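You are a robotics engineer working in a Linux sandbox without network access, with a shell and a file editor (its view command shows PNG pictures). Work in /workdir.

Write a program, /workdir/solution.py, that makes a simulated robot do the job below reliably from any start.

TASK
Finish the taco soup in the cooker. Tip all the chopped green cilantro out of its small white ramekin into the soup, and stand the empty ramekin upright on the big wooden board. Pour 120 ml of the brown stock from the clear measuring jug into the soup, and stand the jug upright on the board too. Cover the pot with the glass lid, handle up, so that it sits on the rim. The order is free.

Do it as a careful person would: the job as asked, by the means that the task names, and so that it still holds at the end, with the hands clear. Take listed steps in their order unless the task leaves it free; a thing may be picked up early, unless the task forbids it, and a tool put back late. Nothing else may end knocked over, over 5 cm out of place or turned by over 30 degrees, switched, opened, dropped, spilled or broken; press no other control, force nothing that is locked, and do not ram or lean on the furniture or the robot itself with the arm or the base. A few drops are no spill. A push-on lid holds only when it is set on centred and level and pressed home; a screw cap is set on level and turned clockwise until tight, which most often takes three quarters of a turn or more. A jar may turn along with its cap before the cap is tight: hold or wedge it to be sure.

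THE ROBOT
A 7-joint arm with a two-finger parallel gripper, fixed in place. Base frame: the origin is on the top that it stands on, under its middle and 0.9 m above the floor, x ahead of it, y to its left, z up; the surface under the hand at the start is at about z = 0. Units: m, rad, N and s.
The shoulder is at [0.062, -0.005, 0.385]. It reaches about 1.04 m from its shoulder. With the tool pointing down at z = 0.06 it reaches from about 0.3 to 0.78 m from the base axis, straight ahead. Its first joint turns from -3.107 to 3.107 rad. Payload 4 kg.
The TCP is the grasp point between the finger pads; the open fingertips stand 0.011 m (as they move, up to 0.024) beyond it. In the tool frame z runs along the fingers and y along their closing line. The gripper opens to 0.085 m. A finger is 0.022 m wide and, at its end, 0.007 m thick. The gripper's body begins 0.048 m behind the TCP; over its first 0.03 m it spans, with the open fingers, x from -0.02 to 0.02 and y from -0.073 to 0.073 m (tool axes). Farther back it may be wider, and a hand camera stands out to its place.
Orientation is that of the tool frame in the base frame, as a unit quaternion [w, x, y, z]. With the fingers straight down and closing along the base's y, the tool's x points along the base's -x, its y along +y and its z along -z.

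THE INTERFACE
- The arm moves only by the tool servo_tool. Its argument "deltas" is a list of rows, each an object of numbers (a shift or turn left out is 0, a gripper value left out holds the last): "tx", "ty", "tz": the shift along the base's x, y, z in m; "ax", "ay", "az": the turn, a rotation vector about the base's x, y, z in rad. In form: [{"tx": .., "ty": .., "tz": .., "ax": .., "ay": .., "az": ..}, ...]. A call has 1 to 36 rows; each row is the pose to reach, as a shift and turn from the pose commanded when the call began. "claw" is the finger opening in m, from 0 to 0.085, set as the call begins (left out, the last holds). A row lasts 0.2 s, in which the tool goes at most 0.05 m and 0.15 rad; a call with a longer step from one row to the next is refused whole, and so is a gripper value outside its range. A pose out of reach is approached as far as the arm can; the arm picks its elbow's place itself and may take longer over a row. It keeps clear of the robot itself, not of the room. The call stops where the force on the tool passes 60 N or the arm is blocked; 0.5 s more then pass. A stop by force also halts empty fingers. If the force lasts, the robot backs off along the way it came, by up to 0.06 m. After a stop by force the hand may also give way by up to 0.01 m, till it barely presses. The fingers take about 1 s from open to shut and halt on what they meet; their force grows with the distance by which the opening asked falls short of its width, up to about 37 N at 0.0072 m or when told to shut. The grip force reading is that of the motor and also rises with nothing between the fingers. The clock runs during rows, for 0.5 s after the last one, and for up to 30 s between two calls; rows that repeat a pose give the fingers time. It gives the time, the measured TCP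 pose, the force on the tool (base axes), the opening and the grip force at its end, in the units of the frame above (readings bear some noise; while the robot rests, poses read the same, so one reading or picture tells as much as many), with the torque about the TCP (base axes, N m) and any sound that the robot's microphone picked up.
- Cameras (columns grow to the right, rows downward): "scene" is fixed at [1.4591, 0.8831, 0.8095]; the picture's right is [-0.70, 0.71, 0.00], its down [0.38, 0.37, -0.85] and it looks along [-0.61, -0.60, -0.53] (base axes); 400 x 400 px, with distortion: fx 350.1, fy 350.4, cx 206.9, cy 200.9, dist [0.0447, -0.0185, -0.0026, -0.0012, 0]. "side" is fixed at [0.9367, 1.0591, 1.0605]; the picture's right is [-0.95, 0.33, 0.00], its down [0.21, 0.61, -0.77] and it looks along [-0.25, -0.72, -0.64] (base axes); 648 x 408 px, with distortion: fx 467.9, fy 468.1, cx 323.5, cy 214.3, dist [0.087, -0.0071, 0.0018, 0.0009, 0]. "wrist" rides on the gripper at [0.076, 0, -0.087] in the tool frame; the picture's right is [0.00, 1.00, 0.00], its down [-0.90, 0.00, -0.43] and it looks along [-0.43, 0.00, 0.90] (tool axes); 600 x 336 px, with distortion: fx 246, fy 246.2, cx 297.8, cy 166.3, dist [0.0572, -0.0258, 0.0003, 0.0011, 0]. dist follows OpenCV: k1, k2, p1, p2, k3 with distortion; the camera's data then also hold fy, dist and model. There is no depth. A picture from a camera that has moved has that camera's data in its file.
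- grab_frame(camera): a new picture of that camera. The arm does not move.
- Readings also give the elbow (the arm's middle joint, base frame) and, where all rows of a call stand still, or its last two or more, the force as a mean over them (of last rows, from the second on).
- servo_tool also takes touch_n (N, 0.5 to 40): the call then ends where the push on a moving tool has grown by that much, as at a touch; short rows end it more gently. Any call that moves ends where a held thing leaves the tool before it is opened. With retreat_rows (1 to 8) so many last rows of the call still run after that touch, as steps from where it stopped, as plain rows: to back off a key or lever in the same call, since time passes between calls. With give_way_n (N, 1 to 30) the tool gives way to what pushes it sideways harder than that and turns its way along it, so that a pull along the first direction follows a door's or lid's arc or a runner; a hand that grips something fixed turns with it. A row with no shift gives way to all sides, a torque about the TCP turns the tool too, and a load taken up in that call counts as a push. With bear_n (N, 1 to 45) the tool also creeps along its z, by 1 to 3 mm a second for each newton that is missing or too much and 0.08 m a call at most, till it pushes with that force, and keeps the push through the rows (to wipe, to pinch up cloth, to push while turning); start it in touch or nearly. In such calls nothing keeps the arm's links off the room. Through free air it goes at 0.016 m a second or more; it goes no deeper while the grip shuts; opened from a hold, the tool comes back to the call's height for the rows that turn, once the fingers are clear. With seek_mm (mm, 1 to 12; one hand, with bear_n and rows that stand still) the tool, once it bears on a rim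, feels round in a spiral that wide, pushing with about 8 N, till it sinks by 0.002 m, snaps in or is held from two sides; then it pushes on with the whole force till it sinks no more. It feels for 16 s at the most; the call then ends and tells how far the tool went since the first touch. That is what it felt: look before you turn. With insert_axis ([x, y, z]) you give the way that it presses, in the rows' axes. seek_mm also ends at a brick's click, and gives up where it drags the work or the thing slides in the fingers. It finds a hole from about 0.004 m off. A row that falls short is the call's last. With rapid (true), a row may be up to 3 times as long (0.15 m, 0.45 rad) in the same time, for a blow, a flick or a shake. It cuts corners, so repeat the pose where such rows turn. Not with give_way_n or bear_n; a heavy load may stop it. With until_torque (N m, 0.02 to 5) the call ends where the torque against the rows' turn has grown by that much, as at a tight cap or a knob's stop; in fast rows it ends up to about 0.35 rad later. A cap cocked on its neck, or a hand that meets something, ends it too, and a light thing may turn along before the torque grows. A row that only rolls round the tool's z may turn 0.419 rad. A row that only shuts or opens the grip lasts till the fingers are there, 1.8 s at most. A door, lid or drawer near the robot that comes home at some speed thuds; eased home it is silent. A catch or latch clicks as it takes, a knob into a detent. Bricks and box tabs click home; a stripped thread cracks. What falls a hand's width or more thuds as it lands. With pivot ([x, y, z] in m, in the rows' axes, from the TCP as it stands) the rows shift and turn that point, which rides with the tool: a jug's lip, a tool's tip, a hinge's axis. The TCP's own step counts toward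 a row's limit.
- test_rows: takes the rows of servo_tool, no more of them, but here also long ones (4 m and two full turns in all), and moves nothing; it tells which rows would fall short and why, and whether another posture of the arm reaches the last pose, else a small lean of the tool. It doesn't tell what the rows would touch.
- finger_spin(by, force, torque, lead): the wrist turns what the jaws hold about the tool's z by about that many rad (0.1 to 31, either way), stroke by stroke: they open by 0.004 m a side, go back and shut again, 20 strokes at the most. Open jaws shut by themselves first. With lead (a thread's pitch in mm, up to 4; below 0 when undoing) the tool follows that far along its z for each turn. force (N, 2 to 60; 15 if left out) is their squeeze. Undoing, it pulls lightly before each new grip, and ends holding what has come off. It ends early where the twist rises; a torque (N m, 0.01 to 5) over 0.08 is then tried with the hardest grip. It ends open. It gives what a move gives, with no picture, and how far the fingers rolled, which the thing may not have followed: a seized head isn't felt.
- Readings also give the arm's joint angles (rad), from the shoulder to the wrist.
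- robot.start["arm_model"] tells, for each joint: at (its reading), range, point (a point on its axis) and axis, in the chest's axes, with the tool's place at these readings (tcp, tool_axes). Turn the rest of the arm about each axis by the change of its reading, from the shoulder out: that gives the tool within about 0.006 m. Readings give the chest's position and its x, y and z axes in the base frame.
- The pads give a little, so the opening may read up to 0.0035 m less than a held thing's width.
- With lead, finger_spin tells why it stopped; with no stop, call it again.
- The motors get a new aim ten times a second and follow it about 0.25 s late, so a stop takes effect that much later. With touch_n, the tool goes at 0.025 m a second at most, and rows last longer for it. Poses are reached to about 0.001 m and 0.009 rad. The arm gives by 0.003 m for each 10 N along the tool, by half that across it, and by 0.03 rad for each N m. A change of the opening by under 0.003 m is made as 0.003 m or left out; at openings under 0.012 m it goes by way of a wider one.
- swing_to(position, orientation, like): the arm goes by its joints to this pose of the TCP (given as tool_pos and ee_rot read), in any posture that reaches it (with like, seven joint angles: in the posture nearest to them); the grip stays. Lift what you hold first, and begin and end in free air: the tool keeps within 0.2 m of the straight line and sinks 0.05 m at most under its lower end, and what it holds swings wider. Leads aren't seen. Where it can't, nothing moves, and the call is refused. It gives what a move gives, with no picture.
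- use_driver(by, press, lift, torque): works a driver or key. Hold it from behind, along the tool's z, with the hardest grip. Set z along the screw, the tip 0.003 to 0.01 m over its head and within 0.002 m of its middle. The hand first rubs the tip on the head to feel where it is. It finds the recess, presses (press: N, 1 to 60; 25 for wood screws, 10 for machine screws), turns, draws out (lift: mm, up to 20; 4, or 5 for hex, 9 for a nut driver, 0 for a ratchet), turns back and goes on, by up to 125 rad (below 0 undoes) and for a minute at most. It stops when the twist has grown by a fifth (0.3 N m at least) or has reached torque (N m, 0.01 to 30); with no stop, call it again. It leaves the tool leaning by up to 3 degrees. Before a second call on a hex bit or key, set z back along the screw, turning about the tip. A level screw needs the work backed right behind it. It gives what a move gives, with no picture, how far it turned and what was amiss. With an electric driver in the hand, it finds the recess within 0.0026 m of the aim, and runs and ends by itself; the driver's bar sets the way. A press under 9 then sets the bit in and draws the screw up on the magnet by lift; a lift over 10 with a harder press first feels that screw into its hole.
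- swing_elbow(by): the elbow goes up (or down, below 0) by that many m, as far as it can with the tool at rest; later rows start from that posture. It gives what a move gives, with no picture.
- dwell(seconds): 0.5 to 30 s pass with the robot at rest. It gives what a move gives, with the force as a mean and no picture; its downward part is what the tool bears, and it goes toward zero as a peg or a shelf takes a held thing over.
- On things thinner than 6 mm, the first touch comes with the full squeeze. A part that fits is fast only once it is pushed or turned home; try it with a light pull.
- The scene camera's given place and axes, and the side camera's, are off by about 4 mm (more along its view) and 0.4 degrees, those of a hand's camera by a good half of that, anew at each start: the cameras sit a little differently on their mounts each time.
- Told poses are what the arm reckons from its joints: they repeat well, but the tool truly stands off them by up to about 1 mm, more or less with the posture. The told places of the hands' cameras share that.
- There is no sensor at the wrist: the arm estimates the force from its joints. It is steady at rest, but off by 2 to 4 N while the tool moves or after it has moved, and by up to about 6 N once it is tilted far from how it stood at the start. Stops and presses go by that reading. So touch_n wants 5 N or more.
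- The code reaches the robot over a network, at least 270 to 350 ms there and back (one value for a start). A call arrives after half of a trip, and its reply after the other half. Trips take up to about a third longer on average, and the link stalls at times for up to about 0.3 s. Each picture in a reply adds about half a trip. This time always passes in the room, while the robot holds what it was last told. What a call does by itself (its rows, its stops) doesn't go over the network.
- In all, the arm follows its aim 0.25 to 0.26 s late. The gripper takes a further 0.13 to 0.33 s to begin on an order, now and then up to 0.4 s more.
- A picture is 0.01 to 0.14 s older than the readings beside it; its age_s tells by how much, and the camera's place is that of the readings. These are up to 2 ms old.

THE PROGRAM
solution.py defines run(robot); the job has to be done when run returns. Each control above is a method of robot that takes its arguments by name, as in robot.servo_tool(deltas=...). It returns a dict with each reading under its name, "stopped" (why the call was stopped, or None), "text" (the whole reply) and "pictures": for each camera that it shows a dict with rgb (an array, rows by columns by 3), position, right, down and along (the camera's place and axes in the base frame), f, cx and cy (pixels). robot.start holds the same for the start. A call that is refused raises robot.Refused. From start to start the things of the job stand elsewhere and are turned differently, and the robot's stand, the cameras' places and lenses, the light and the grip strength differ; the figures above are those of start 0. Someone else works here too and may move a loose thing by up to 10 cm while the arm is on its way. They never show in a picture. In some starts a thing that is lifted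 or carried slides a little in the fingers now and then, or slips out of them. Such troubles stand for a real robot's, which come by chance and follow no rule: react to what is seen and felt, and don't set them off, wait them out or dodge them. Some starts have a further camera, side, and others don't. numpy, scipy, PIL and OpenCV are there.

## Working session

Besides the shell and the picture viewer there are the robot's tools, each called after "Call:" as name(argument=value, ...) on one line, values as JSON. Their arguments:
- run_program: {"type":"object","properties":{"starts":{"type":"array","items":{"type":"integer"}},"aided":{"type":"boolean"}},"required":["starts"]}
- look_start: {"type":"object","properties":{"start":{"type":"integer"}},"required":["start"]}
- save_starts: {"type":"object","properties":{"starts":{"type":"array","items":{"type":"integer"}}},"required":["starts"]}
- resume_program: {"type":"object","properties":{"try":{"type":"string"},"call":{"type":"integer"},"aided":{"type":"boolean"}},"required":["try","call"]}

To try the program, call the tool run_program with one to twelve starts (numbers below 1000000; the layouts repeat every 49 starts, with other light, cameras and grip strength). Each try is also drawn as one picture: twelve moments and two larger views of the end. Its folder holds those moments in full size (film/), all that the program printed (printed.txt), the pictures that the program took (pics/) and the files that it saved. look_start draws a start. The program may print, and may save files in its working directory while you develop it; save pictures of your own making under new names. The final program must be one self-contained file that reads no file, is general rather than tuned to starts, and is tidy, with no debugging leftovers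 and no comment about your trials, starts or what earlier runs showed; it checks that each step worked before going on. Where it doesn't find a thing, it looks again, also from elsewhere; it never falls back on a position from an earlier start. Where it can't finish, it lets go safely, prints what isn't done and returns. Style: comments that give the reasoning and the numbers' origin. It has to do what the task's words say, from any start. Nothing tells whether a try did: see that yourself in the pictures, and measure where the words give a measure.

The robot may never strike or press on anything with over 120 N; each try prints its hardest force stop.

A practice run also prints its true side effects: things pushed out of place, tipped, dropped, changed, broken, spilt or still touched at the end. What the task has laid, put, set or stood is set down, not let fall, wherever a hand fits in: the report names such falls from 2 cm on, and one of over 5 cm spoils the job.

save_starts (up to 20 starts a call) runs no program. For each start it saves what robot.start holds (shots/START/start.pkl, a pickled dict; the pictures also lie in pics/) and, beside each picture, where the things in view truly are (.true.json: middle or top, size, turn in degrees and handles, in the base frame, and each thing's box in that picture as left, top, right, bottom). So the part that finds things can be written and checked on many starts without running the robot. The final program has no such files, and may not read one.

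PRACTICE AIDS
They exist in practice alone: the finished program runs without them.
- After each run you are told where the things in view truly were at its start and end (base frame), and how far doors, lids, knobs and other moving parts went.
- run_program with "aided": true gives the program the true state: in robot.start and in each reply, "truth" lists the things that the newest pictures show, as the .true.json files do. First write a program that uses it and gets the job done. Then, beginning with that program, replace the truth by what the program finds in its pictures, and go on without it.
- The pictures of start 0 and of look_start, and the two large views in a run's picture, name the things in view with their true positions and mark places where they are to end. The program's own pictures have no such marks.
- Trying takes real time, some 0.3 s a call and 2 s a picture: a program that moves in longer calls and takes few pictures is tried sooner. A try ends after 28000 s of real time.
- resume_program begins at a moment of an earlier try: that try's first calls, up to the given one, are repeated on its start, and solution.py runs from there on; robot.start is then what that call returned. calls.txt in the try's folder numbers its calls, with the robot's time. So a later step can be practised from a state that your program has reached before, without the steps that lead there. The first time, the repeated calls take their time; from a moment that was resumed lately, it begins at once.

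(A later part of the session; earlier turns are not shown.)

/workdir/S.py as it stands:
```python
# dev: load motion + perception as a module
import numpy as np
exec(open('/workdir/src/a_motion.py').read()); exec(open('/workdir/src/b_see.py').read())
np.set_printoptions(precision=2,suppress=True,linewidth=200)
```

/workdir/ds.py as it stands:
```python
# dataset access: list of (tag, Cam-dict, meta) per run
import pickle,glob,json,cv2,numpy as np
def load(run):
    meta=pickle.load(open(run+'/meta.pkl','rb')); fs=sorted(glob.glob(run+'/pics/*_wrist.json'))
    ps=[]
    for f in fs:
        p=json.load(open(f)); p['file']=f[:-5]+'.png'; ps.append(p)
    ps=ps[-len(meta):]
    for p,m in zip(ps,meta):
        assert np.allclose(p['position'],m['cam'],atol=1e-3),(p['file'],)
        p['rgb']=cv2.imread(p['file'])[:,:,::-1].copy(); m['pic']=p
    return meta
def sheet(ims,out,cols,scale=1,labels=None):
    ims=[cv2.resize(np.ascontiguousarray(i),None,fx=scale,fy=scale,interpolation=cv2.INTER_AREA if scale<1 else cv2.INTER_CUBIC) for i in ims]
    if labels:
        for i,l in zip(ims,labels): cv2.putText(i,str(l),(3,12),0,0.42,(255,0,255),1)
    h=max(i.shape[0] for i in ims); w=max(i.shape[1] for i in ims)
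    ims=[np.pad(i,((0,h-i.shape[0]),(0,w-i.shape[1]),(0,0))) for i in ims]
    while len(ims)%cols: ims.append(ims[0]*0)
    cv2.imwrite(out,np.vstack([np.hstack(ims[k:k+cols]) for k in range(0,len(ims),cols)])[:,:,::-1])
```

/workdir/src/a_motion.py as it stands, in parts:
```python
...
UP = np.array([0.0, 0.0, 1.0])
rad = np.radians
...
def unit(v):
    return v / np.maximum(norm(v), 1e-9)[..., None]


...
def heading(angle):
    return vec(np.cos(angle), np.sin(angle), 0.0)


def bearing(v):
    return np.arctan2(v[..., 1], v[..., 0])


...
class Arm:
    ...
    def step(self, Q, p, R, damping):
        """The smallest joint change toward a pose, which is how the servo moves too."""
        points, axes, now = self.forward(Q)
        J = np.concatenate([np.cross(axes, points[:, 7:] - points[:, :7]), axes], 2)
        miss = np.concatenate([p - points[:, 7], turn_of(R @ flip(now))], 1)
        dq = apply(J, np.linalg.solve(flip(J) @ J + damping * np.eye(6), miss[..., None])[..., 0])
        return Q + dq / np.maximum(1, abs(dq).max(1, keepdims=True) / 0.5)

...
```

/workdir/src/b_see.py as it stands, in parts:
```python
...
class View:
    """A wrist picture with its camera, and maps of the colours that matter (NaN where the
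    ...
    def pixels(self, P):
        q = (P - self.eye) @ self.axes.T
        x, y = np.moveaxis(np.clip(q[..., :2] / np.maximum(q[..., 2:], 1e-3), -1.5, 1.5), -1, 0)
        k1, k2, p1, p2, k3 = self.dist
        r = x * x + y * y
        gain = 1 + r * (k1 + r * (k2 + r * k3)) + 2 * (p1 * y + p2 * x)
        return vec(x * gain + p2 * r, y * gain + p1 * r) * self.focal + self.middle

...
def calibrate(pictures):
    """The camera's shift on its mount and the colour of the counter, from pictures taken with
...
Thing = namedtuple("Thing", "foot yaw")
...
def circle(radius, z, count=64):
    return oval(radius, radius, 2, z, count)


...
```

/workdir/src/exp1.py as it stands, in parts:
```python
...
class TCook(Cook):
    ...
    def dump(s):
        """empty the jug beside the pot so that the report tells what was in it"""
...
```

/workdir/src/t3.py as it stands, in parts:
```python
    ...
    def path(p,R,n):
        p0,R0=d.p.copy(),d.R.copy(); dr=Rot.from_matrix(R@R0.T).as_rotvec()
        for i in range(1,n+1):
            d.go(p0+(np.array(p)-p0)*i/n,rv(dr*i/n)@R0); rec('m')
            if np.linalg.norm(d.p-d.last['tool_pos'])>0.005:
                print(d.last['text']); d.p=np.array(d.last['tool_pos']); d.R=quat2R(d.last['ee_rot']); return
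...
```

```bash
cd /workdir; cat > t13.py <<'E'
import ds,sys
ims=[];lab=[]
for s in (1,3,0):
    M=ds.load(f'runs/014_start{s}')
    print([m['tag'] for m in M])
    sel=[m for m in M if m['tag'].startswith('lev') or m['tag']=='jug']
    for m in sel[:4]+[m for m in sel if m['truth']['jug']['foot_top_z'][0]>0.02][:4]:
        ims.append(m['pic']['rgb'][18:318,150:450]); lab.append(f"{s} {m['tag']}")
ds.sheet(ims,'v/a.png',4,1,lab)
E
python3 t13.py
```

```text
['survey', 'survey', 'survey', 'survey', 'survey', 'jug', 'lev62', 'lev45', 'lev28', 'board', 'jug', 'last jug', 'over jug', 'tipped jug', 'jug', 'lev62', 'lev45', 'lev28', 'jug', 'last jug']
['survey', 'survey', 'survey', 'survey', 'survey', 'jug', 'lev62', 'lev45', 'lev28', 'board', 'jug', 'last jug', 'over jug', 'tipped jug', 'jug', 'lev62', 'lev45', 'lev28', 'jug', 'last jug']
['survey', 'survey', 'survey', 'survey', 'survey', 'jug', 'lev62', 'lev45', 'lev28', 'board', 'jug', 'way', 'last jug', 'board', 'jug', 'last jug', 'over jug', 'tipped jug', 'jug', 'lev62', 'lev45', 'lev28', 'jug', 'last jug']
```

View /workdir/v/a.png

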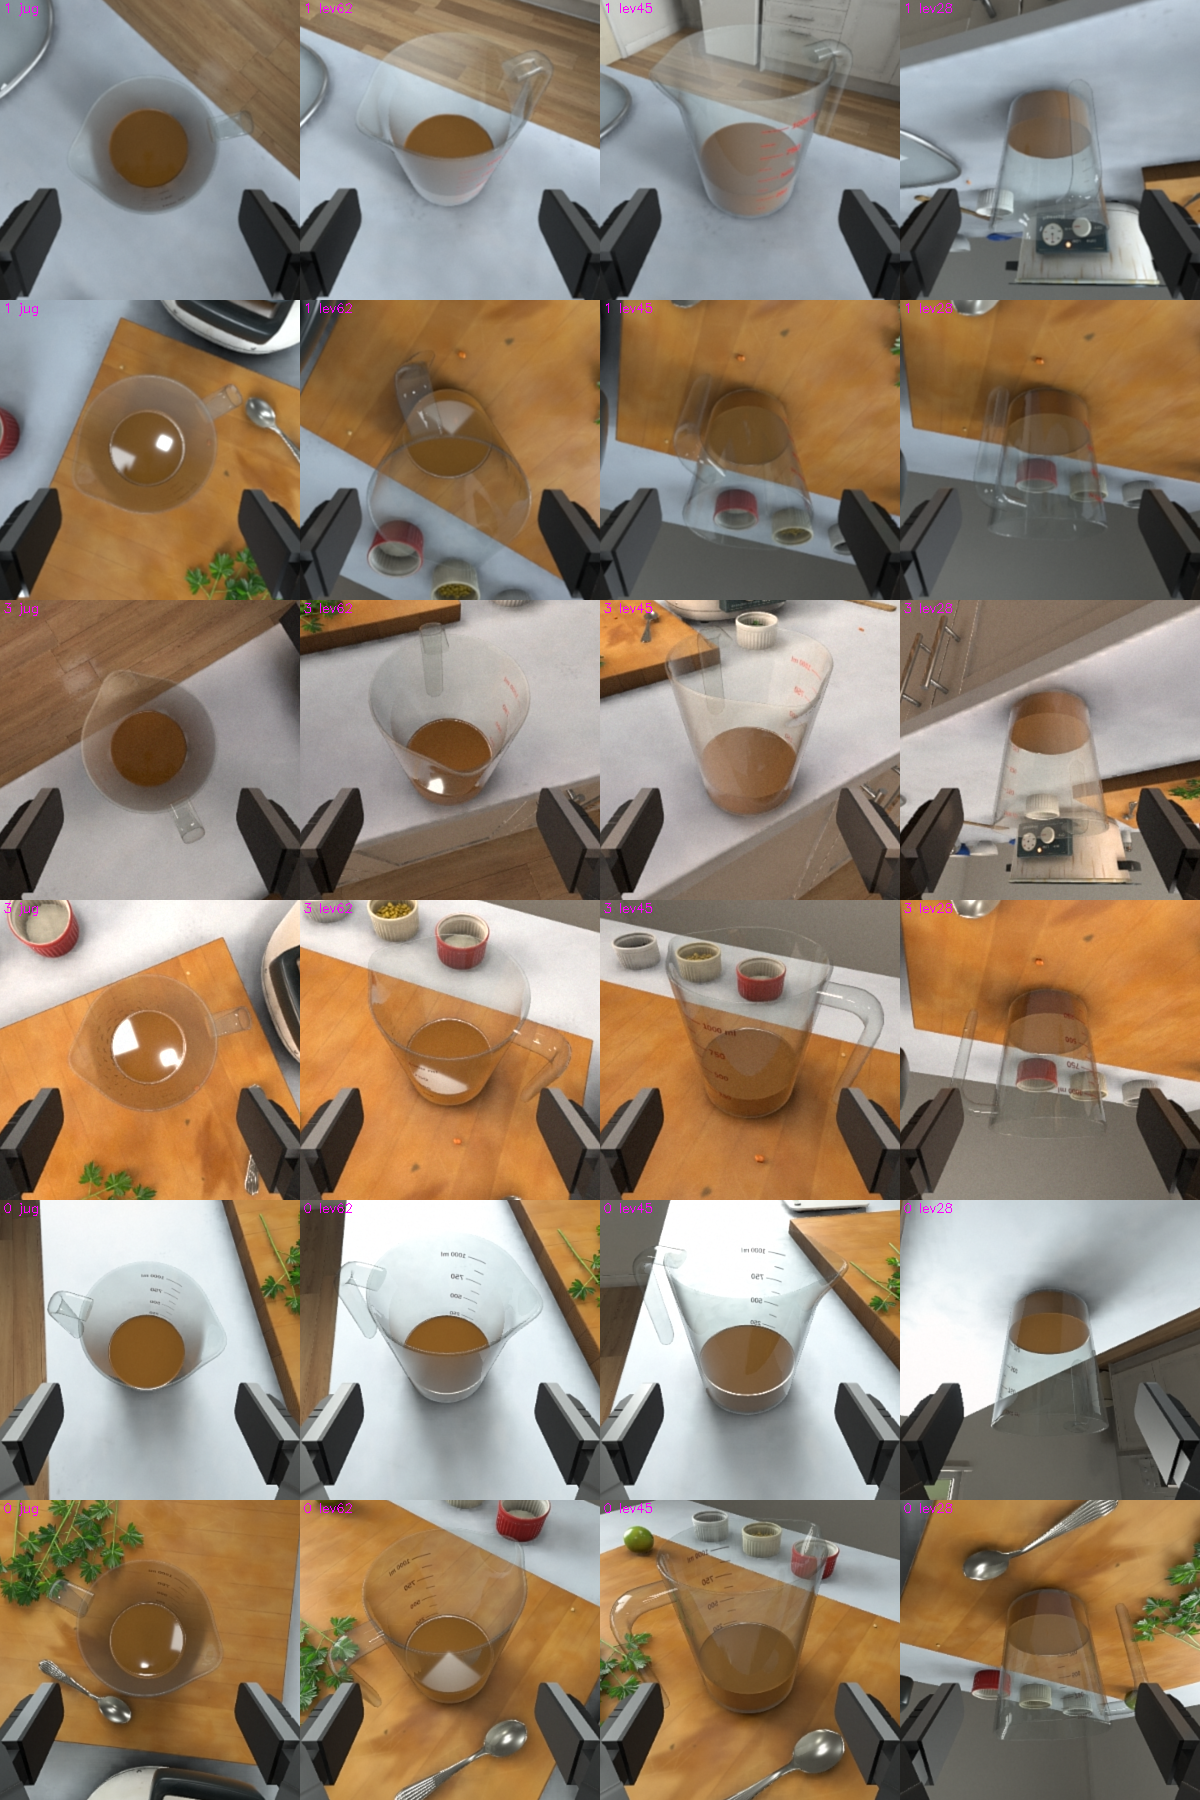

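View /workdir/runs/014_start0/film.png

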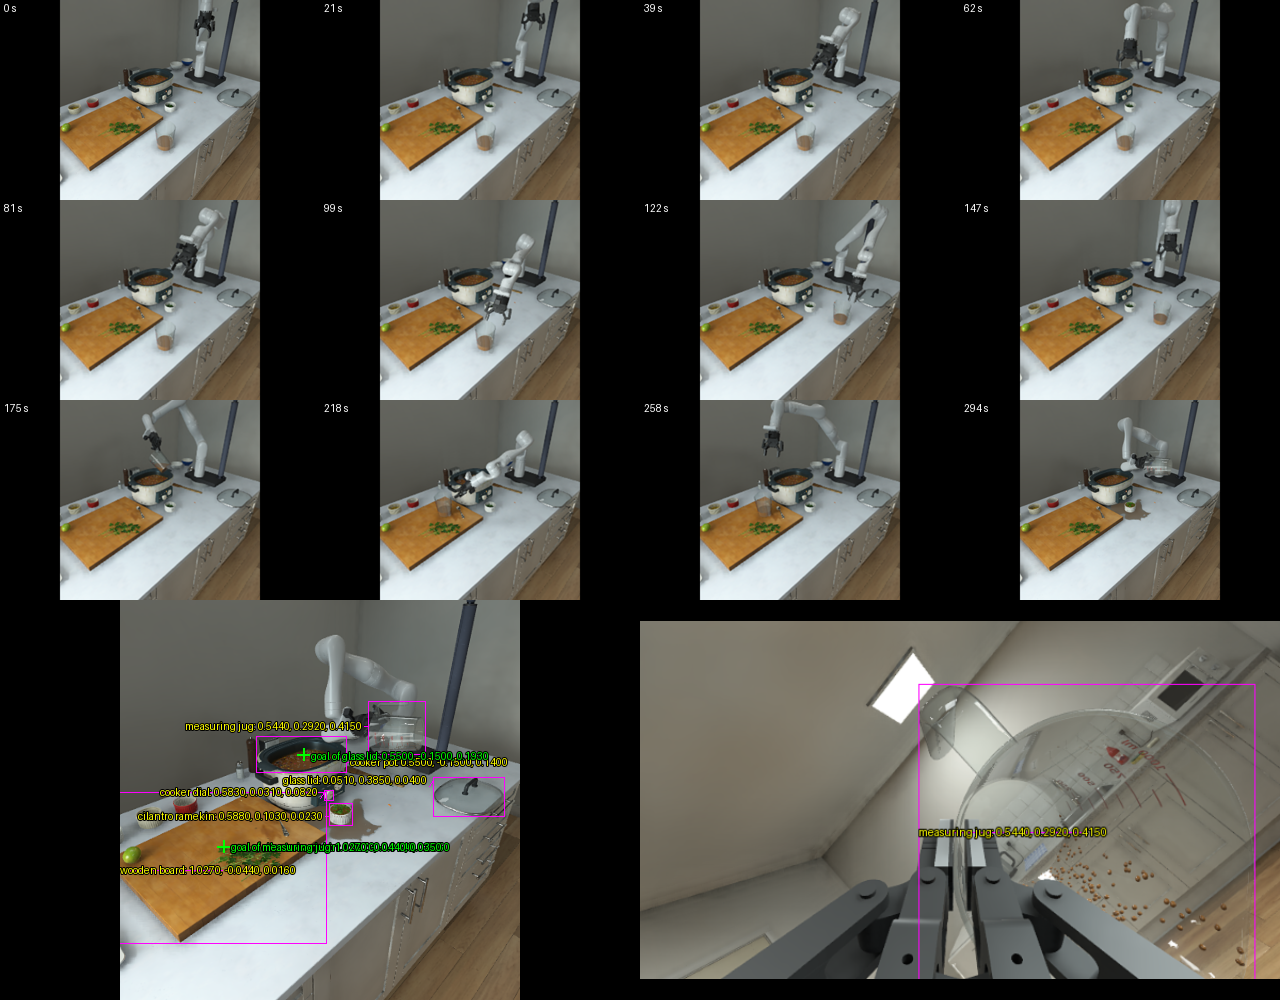

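```bash
cd /workdir; cat t5.py t9.py viz.py; cat > L.py <<'E'
import ds,pickle,os
from S import *
RUN={s:f'runs/014_start{s}' for s in (1,3,5,7,10,14,17,21,25,0,2,20)}
VREM={1:240,3:226,5:279,7:188,10:231,14:209,17:118,21:208,25:262,2:191}
def jug_of(t):
    a=rad(t['yaw']); c=np.array([*t['centre'][:2],0.032 if t['foot_top_z'][0]>0.02 else 0])
    return Thing(c-0.0155*heading(a),a+np.pi)
def sets(run):
    M=ds.load(run); f=run+'/mount.pkl'
    if not os.path.exists(f): pickle.dump(calibrate([m['pic'] for m in M[:5]]),open(f,'wb'))
    mount=pickle.load(open(f,'rb')); out=[]
    for i,m in enumerate(M):
        if m['tag']=='lev62':
            g={M[j]['tag']:M[j] for j in range(i-1,min(i+3,len(M))) if j==i-1 or M[j]['tag'].startswith('lev')}
            out.append((jug_of(m['truth']['jug']),g))
    return M,mount,out
E
cat > t14.py <<'E'
from L import *
import sys
ims=[];lab=[]
for s in map(int,sys.argv[2:]):
    M,mount,out=sets(RUN[s])
    for jug,g in out:
        m=g.get(sys.argv[1])
        if m is None: continue
        v=View(m['pic'],*mount); u=v.pixels(jug.foot+0.025*UP).astype(int)
        ims.append(m['pic']['rgb'][u[1]-55:u[1]+55,u[0]-70:u[0]+70]); lab.append(s)
ds.sheet(ims,'v/a.png',4,2.2,lab)
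E
python3 t14.py lev28 1 3 5 7 10 14 17 21 25 0 2 20
```

```text
# rectified truth-aligned averages of things, to read their shapes
from S import *
import ds,pickle
from cam import Cam
B=pickle.load(open('ba.pkl','rb'))
def cam(d,r):
    c=Cam(d['pic']); c.o=c.o+B[r][:3]@c.R; c.R=turn(B[r][3:]).T@c.R; return c
def foot(n,t):
    a=rad(t['yaw']); c=np.array([*t['centre'][:2],t['foot_top_z'][0]])
    if n=='jug': return c-0.0155*heading(a),a+np.pi
    if n=='pot': c[2]=0
    return c,a
if __name__=='__main__':
  ims=[]
  for n,z,hx,hy in (('pot',.198,.23,.17),('lid',.008,.18,.15)):
    for r in (3,25):
        d=[d for d in ds.load('runs/013_start%d'%r) if d['tag']==n][0]; p,a=foot(n,d['truth'][n])
        ims.append(cam(d,r).plane(p+z*UP,heading(a),heading(a+np.pi/2),(-hx,hx),(-hy,hy),.00055,0.02)[:,:,::-1])
  ds.sheet(ims,'v/a.png',2)
from viz import *
from scipy.optimize import minimize
def view(d,r,sh,w,mode):
    v=View(d['pic'],sh if mode!='ba' else B[r][:3],w,FINGERS if d['width']>.08 else np.array([[30,345],[195,245],[225,205],[250,186],[275,186],[277,250],[262,345],[334,345],[319,250],[321,186],[346,186],[371,205],[401,245],[566,345]]))
    if mode=='ba': v.axes=turn(B[r][3:]).T@v.axes
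    return v
D={}
for r in B:
    L=ds.load('runs/013_start%d'%r); sh,w=calibrate([d['pic'] for d in L[:4]]); D[r]=(L,sh,w)
def ear(x,y): return through(16,[0.19,-y,0.198],[x-.014,-y+.001,0.198],[x-.004,-y+.006,.198],[x,-y+.017,0.198],[x,y-.017,0.198],[x-.004,y-.006,.198],[x-.014,y-.001,0.198],[0.19,y,0.198])
def pot(s): return [Edge("not red",0.3,e*way) for e in (oval(s[0],s[1],s[2]*100,0.197)[6:42],ear(s[3],s[4])) for way in(1,HALF_TURN)]
def opt(f,x0,sc):
    x=np.array(x0)
    for reach in(3,2,1,1):
        r=minimize(lambda u:-f(x+u*sc,reach),np.zeros(len(x)),method='Nelder-Mead',options=dict(initial_simplex=np.vstack([np.zeros(len(x)),np.eye(len(x))*reach]),xatol=.02,fatol=1e-4,maxfev=1500)); x=x+r.x*sc
    return x,-r.fun
if __name__=='__main__':
  for mode in('f','ba'):
   for r,(L,sh,w) in D.items():
    d=L[4]; v=view(d,r,sh,w,mode); p,a=foot('pot',d['truth']['pot'])
    x,m=opt(lambda x,reach:evidence([v],pot(x[3:]),(p+spin(a)@[x[0],x[1],0])[None],np.array([a+x[2]]),reach)[0],[0,.002,0,.18,.15,.028,.22,.048],np.array([1,1,5,1,1,1,1,1])*.001)
    print(mode,r,'%.2f'%m,np.round(x*1000,1))
from t5 import *
def draw(d,v,edges,t,k=2,col=(255,0,255),im=None):
    if im is None: im=cv2.resize(d['pic']['rgb'],None,fx=k,fy=k,interpolation=cv2.INTER_CUBIC)
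    for e in edges:
        P=t.foot+runs(e,v,t)[:,::(1 if e.radii is None else 4)].reshape(-1,3)@spin(t.yaw).T
        for u in v.pixels(P): cv2.circle(im,tuple(np.round((u+.5)*k-.5).astype(int).tolist()),1,col,-1)
    return im
def crop(im,v,P,k,h):
    u=((v.pixels(P)+.5)*k).astype(int); return np.pad(im,((h,h),(h,h),(0,0)))[max(u[1],0):u[1]+2*h,max(u[0],0):u[0]+2*h]
```

View /workdir/v/a.png

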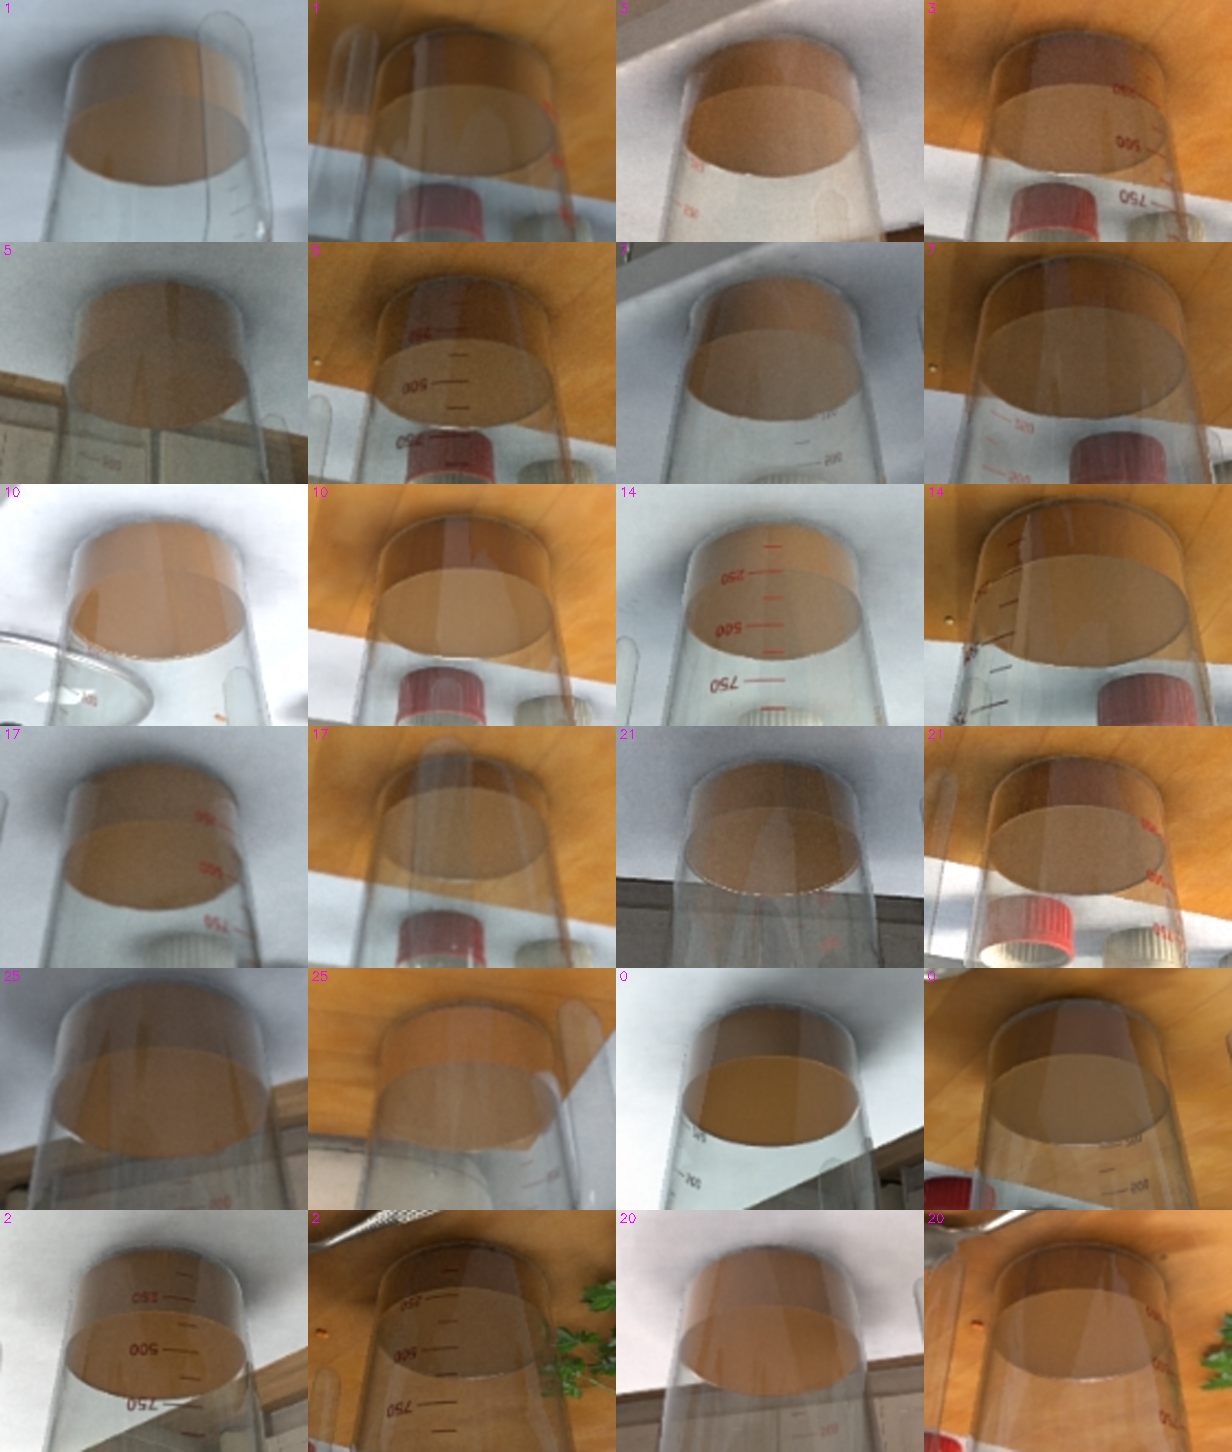

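```bash
cd /workdir; cat > t15.py <<'E'
from L import *
from scipy.optimize import minimize
def opt(f,x0,sc,reaches=(2,1.2,1.2)):
    x=np.array(x0)
    for reach in reaches:
        r=minimize(lambda u:-f(x+u*sc,reach),np.zeros(len(x)),method='Nelder-Mead',options=dict(initial_simplex=np.vstack([np.zeros(len(x)),np.eye(len(x))*reach]),xatol=.02,fatol=1e-4,maxfev=800)); x=x+r.x*sc
    return x,-r.fun
def ev(v,P,reach,c=0.06):
    P=P.reshape(-1,4,3)
    return np.tanh(np.hypot(v.step('grey',P,reach).mean(-1),v.step('warm',P,reach).mean(-1))/c).mean()
if __name__=='__main__':
  for s in RUN:
    M,mount,out=sets(RUN[s]); o='%2d V %s '%(s,VREM.get(s))
    for jug,g in out:
        V={k:View(m['pic'],*mount) for k,m in g.items()}
        use=[V[k] for k in('jug','lev45','lev28') if k in V]
        f=lambda x,reach:np.mean([ev(v,jug.foot+circle(0.0435+0.085*x[2]+x[3],x[2],96)+[x[0],x[1],0],reach) for v in use])
        best=max(((f([0,0,h,0],2),h) for h in np.arange(.012,.06,.001)))[1]
        x,m=opt(f,[0,0,best,0],np.ones(4)*.001); o+=' | %d %.2f %s'%(len(use),m,np.round(x*1000,1))
    print(o)
E
python3 t15.py
```

```text
 1 V 240  | 3 0.93 [-1.1 -0.5 40.9  3.8] | 3 0.84 [ 0.3 -1.9 36.2  3.1]
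 3 V 226  | 3 0.94 [ 0.7  1.3 33.7  3.4] | 3 0.91 [-0.1  1.1 33.7  4. ]
 5 V 279  | 3 0.91 [ 1.5  0.7 40.8  3.6] | 3 0.94 [ 0.5  0.6 41.5  3.2]
 7 V 188  | 3 0.93 [-0.4 -0.2 37.   3.6] | 3 0.87 [-2.3 -0.1 27.8  3.6]
10 V 231  | 3 0.92 [-0.8 -0.7 35.4  3.4] | 3 0.88 [-0.7 -0.3 34.5  3.7]
14 V 209  | 3 0.95 [-1.2  1.  33.1  3.2] | 3 0.87 [-1.6 -3.  34.9  2.3]
17 V 118  | 3 0.92 [ 2.3  0.4 40.1  3.6] | 3 0.88 [ 0.6  1.9 18.6  4.7]
21 V 208  | 3 0.94 [ 3.3 -0.7 31.   4. ] | 3 0.88 [-0.2  0.7 30.4  4.3]
25 V 262  | 3 0.94 [ 2.4 -1.5 37.9  2.4] | 3 0.87 [-0.2  0.6 38.8  2.8]
 0 V None  | 3 0.98 [ 1.9  0.8 34.   3. ] | 3 0.85 [-0.5  1.9 36.9  3.7]
 2 V 191  | 3 0.97 [ 0.7  0.1 43.5  3.3] | 3 0.70 [-2.   0.  29.1  2.2]
20 V None  | 3 0.93 [ 0.7 -0.4 40.4  3.3] | 3 0.75 [-1.9  1.9 31.3  2.5]
```

```bash
cd /workdir; cat > t16.py <<'E'
from t15 import *
NOP=(3,5,10,14,21,25)
for s in RUN:
    M,mount,out=sets(RUN[s]); o='%2d V %s '%(s,VREM.get(s))
    for k,(jug,g) in enumerate(out):
        o+=' ||'
        Vt=VREM.get(s) if k or s in NOP else None
        V={k:View(m['pic'],*mount) for k,m in g.items()}
        use=[V[k] for k in('jug','lev45','lev28') if k in V]
        def F(use): return lambda x,reach:np.mean([ev(v,jug.foot+circle(0.047+0.085*x[2],x[2],96)+[x[0],x[1],0],reach) for v in use])
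        f=F(use); best=max(((f([0,0,h],2),h) for h in np.arange(.012,.06,.001)))[1]
        x0,m=opt(f,[0,0,best],np.ones(3)*.001)
        for name in('lev62','lev45','lev28'):
            v=V[name]; x,m=opt(F([v]),x0,np.ones(3)*.001); d=v.eye-jug.foot-.05*UP
            o+=' %s%3.0f/%.2f %4.1f'%('f' if v.axes[1,2]>0 else ' ',np.degrees(np.arcsin(unit(d)[2])),m,x[2]*1000-(Vt/6.9+1.2 if Vt else 0))
    print(o)
E
python3 t16.py
```

```text
 1 V 240  ||   62/0.90 46.1   45/0.90 41.8 f 28/0.89 43.0 || f 62/0.80 -1.4 f 45/0.80  0.2 f 28/0.87  2.0
 3 V 226  ||   62/0.87 -2.8   45/0.89  0.5 f 28/0.94  2.6 ||   62/0.77  2.9   45/0.85  2.5 f 28/0.94  0.8
 5 V 279  ||   62/0.87  0.0   45/0.93 -1.1 f 28/0.80 -0.2 || f 62/0.81  0.7 f 45/0.88  2.4 f 28/0.98  2.2
 7 V 188  ||   61/0.91 37.9   44/0.90 39.2 f 29/0.93 38.6 || f 63/0.90 -0.3 f 46/0.83  0.9 f 29/0.92  2.3
10 V 231  ||   62/0.85  2.2   45/0.92  1.1 f 28/0.86  1.5 ||   62/0.81 -4.0   45/0.77  3.2 f 28/0.92  2.8
14 V 209  ||   62/0.86  2.6   45/0.94  2.6 f 28/0.92  2.6 || f 62/0.79  2.4 f 45/0.84  2.6 f 28/0.90  3.9
17 V 118  ||   62/0.83 42.4   45/0.88 41.2 f 28/0.90 42.2 || f 62/0.84  0.3 f 45/0.78  4.7 f 28/0.90  4.6
21 V 208  ||   62/0.84  2.5   45/0.97 -2.3 f 28/0.90  1.7 || f 62/0.86 -0.8   45/0.90  1.9 f 28/0.96  0.6
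25 V 262  ||   62/0.88 -1.1   45/0.93 -0.9 f 28/0.91 -1.7 || f 62/0.84 -0.5 f 45/0.86  1.8 f 28/0.93  4.9
 0 V None  ||   61/0.91 33.4   45/0.98 31.9 f 28/0.99 34.4 ||   61/0.80 36.8   44/0.82 38.1 f 28/0.90 37.6
 2 V 191  ||   62/0.96 43.0   45/0.99 43.8 f 28/0.95 43.9 ||   62/0.86 -3.1   45/0.71  2.3 f 28/0.80  2.3
20 V None  ||   62/0.88 38.6 f 45/0.90 39.4 f 28/0.89 41.0 ||   62/0.98 26.8   45/0.74 33.2 f 28/0.86 33.7
```

```bash
cd /workdir; cat > t17.py <<'E'
from t15 import *
ims=[];lab=[];K=3
def dots(im,v,P,col,K=K):
    for u in v.pixels(P): cv2.circle(im,tuple(np.round((u+.5)*K-.5).astype(int).tolist()),1,col,-1)
def crop(im,v,P,k,h,w):
    u=((v.pixels(P)+.5)*k).astype(int); return np.pad(im,((h,h),(w,w),(0,0)))[max(u[1],0):u[1]+2*h,max(u[0],0):u[0]+2*w]
if __name__=='__main__':
  for s,k in((25,0),(25,1),(17,1),(0,0),(0,1),(14,1)):
    M,mount,out=sets(RUN[s]); jug,g=out[k]; m=g['lev28']; v=View(m['pic'],*mount)
    Vt=VREM.get(s,235); h=(Vt/6.9+1.2)/1000
    im=cv2.resize(m['pic']['rgb'],None,fx=K,fy=K,interpolation=cv2.INTER_CUBIC)
    for r,z,c in((0.047+.085*h,h,(0,255,255)),(0.049,0,(255,0,255)),(0.06,.145,(0,255,0))): dots(im,v,jug.foot+circle(r,z,32),c)
    ims.append(crop(im,v,jug.foot+0.08*UP,K,290,225)); lab.append((s,k))
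  ds.sheet(ims,'v/a.png',3,1,lab)
E
python3 t17.py
```

```text
(no output)
```

View /workdir/v/a.png

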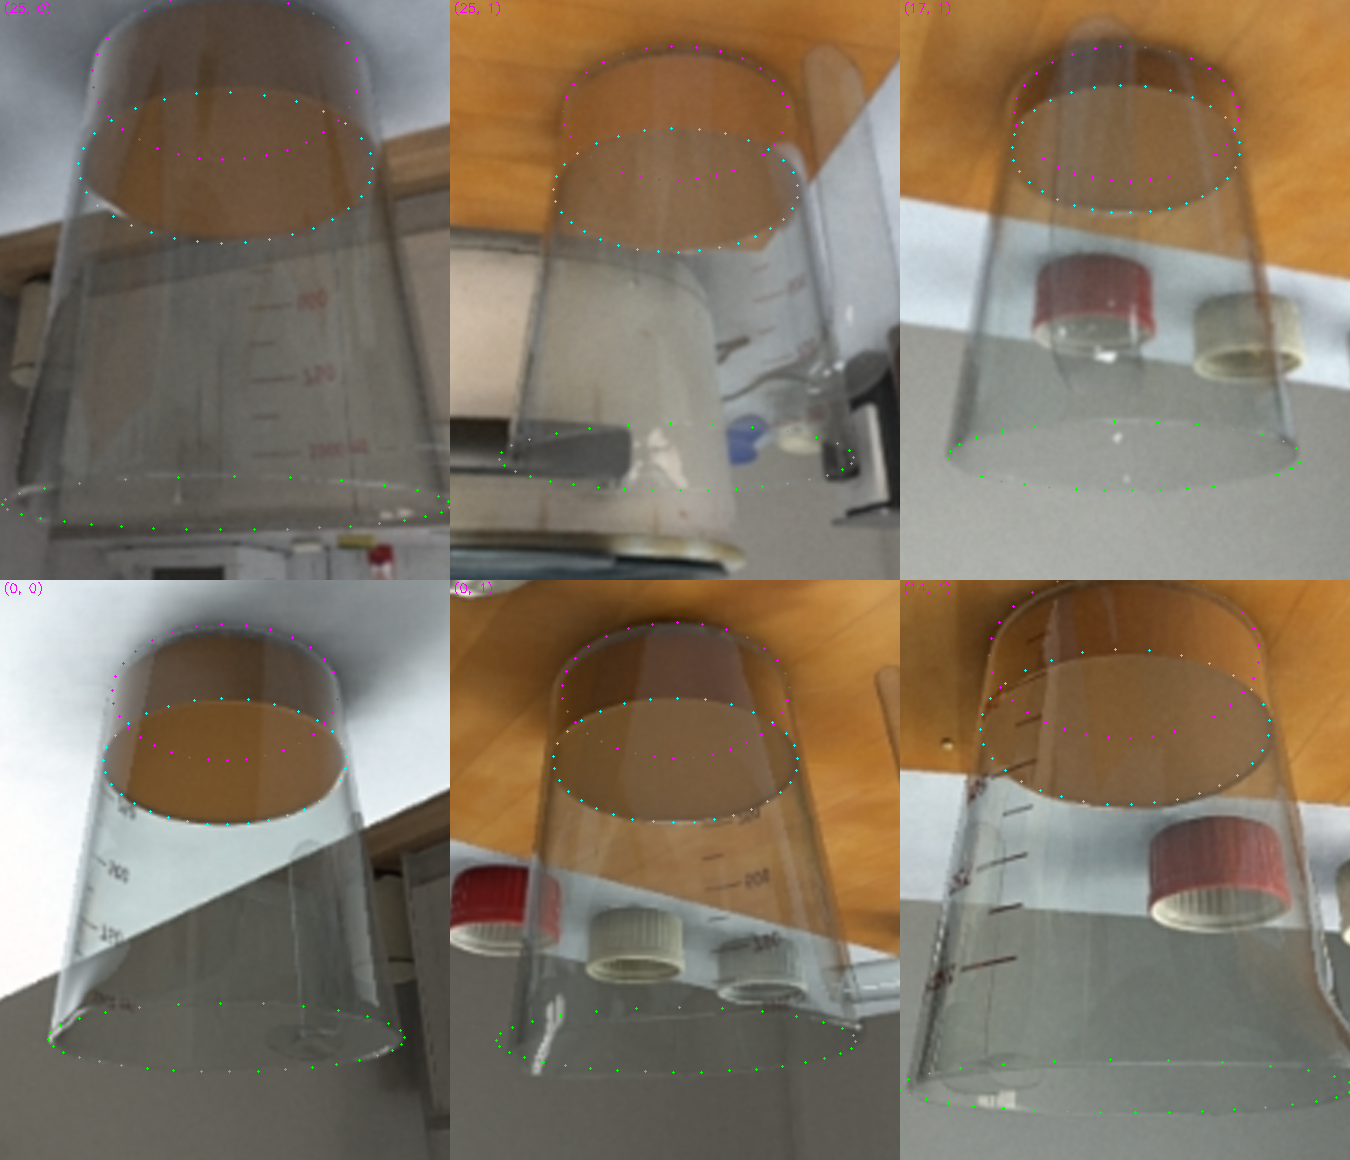

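```bash
cd /workdir; cat > t18.py <<'E'
from t17 import *
for s in RUN:
    M,mount,out=sets(RUN[s]); print(s,np.round(mount[0]*1000,1),[ (g['lev28']['truth']['jug']['tilt'],g['lev28']['truth']['jug']['foot_top_z'],g['lev28']['truth']['jug']['size']) for j,g in out])
for s,k in((0,0),(0,1),(25,1),(1,0)):
    M,mount,out=sets(RUN[s]); jug,g=out[k]; m=g['jug']; v=View(m['pic'],*mount)
    im=cv2.resize(m['pic']['rgb'],None,fx=K,fy=K,interpolation=cv2.INTER_CUBIC); h=.035
    for r,z,c in((0.047+.085*h,h,(0,255,255)),(0.06,.145,(0,255,0))): dots(im,v,jug.foot+circle(r,z,32),c)
    ims.append(crop(im,v,jug.foot+0.12*UP,K,280,330)); lab.append((s,k))
ds.sheet(ims,'v/a.png',2,1,lab)
E
python3 t18.py
```

```text
1 [-0.7  0.1  3.6] [(0, [0.0, 0.145], [0.173, 0.12, 0.145]), (0, [0.032, 0.177], [0.173, 0.12, 0.145])]
3 [-0.8  0.1  0.7] [(0, [0.0, 0.145], [0.173, 0.12, 0.145]), (0, [0.032, 0.177], [0.173, 0.12, 0.145])]
5 [-0.2  0.6 -2.3] [(0, [0.0, 0.145], [0.173, 0.12, 0.145]), (0, [0.032, 0.177], [0.173, 0.12, 0.145])]
7 [ 0.3  3.5 -3. ] [(0, [0.0, 0.145], [0.173, 0.12, 0.145]), (0, [0.032, 0.177], [0.173, 0.12, 0.145])]
10 [-0.2  0.5 -0.9] [(0, [0.0, 0.145], [0.173, 0.12, 0.145]), (0, [0.032, 0.177], [0.173, 0.12, 0.145])]
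14 [-1.7 -0.1  0.6] [(0, [0.0, 0.145], [0.173, 0.12, 0.145]), (0, [0.032, 0.177], [0.173, 0.12, 0.145])]
17 [ 2.5  1.4 -2.9] [(0, [0.0, 0.145], [0.173, 0.12, 0.145]), (0, [0.032, 0.177], [0.173, 0.12, 0.145])]
21 [ 3.8 -1.2 -1.8] [(0, [0.0, 0.145], [0.173, 0.12, 0.145]), (0, [0.032, 0.177], [0.173, 0.12, 0.145])]
25 [-0.9  0.1 -1.9] [(0, [0.0, 0.145], [0.173, 0.12, 0.145]), (0, [0.032, 0.177], [0.173, 0.12, 0.145])]
0 [-0.6  2.2 -0.7] [(0, [0.0, 0.145], [0.173, 0.12, 0.145]), (2, [0.029, 0.183], [0.173, 0.12, 0.145])]
2 [ 0.2 -0.  -2.8] [(0, [0.0, 0.145], [0.173, 0.12, 0.145]), (0, [0.032, 0.177], [0.173, 0.12, 0.145])]
20 [ 1.7  0.1 -1.3] [(0, [0.0, 0.145], [0.173, 0.12, 0.145]), (0, [0.032, 0.177], [0.173, 0.12, 0.145])]
```

View /workdir/v/a.png

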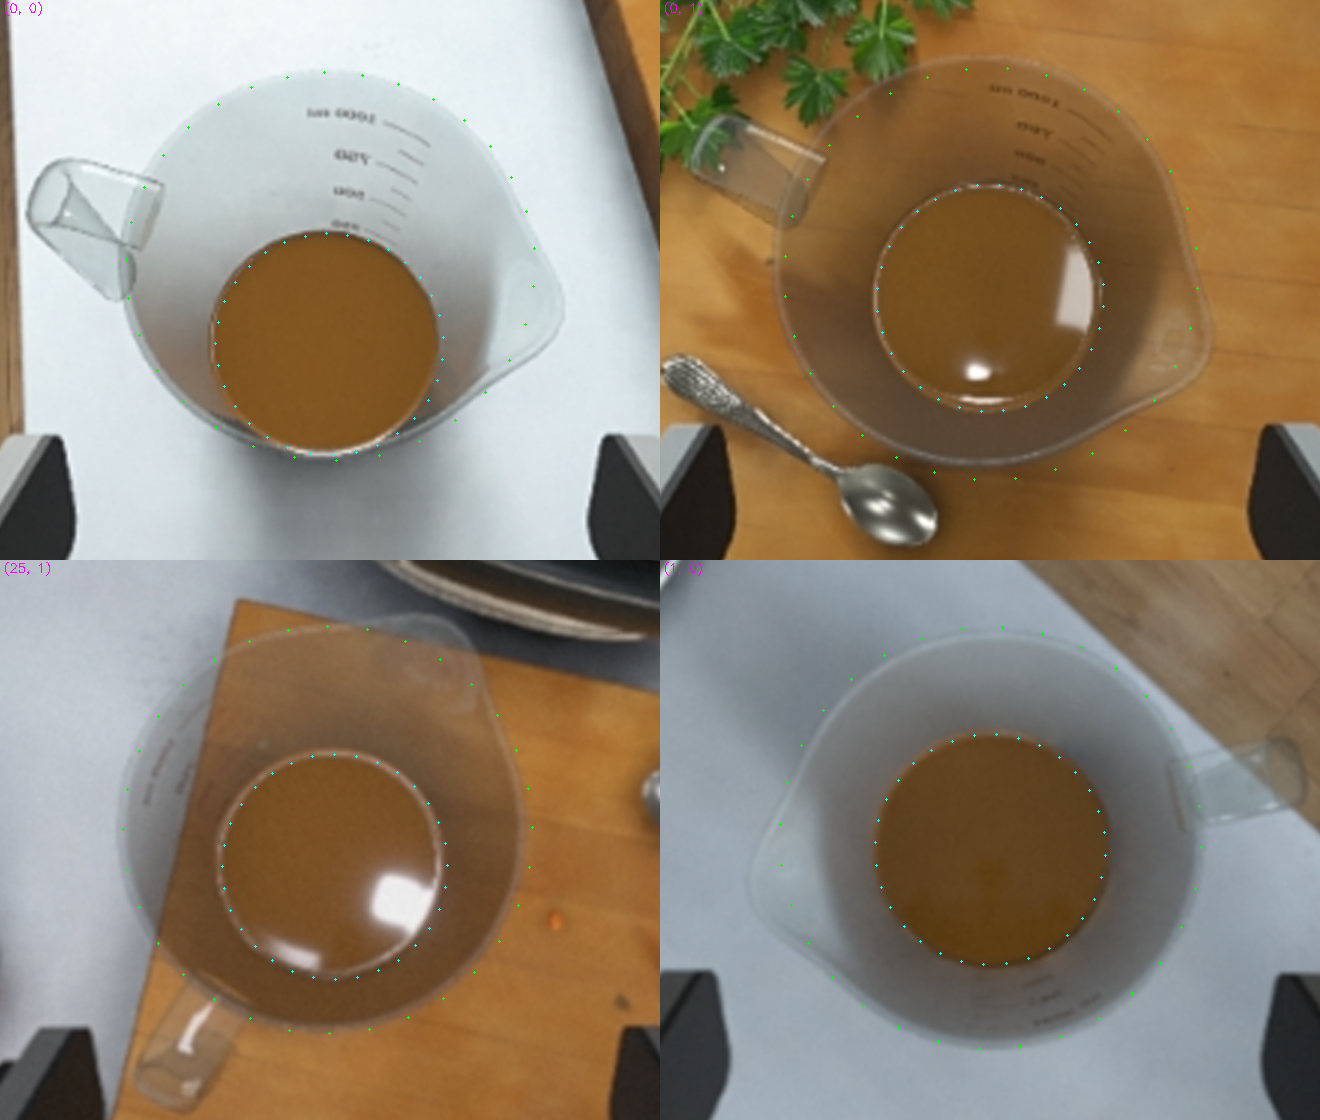

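```bash
cd /workdir; cat > t19.py <<'E'
from t17 import *
import sys
NOP=(3,5,10,14,21,25)
tag=sys.argv[1]
for s in RUN:
    M,mount,out=sets(RUN[s])
    for k,(jug,g) in enumerate(out):
        m=g[tag]; v=View(m['pic'],*mount); a0=bearing(v.eye-jug.foot)
        z=np.arange(0.052,-0.012,-0.00025)[:,None]; a=a0+rad(np.linspace(-70,70,100))[None]
        P=jug.foot+(0.047+0.085*z)[...,None]*heading(a)+z[...,None]*UP
        uv=v.pixels(P).astype(np.float32); im=cv2.remap(m['pic']['rgb'],uv,None,cv2.INTER_CUBIC)
        im=np.clip((im.astype(float)-im.mean())*2+120,0,255).astype(np.uint8)
        Vt=VREM.get(s) if k or s in NOP else None
        im[208,:8]=(0,255,0)
        if Vt: im[int(round(208-4*(Vt/6.9+1.2))),:8]=(0,255,255)
        ims.append(im); lab.append(s)
ds.sheet(ims,'v/a.png',12,1,lab)
E
python3 t19.py lev28; cp v/a.png v/b.png; python3 t19.py lev45; python3 -c "
import cv2,numpy as np
cv2.imwrite('v/a.png',np.vstack([cv2.imread('v/b.png'),cv2.imread('v/a.png')]))"
```

```text
(no output)
```

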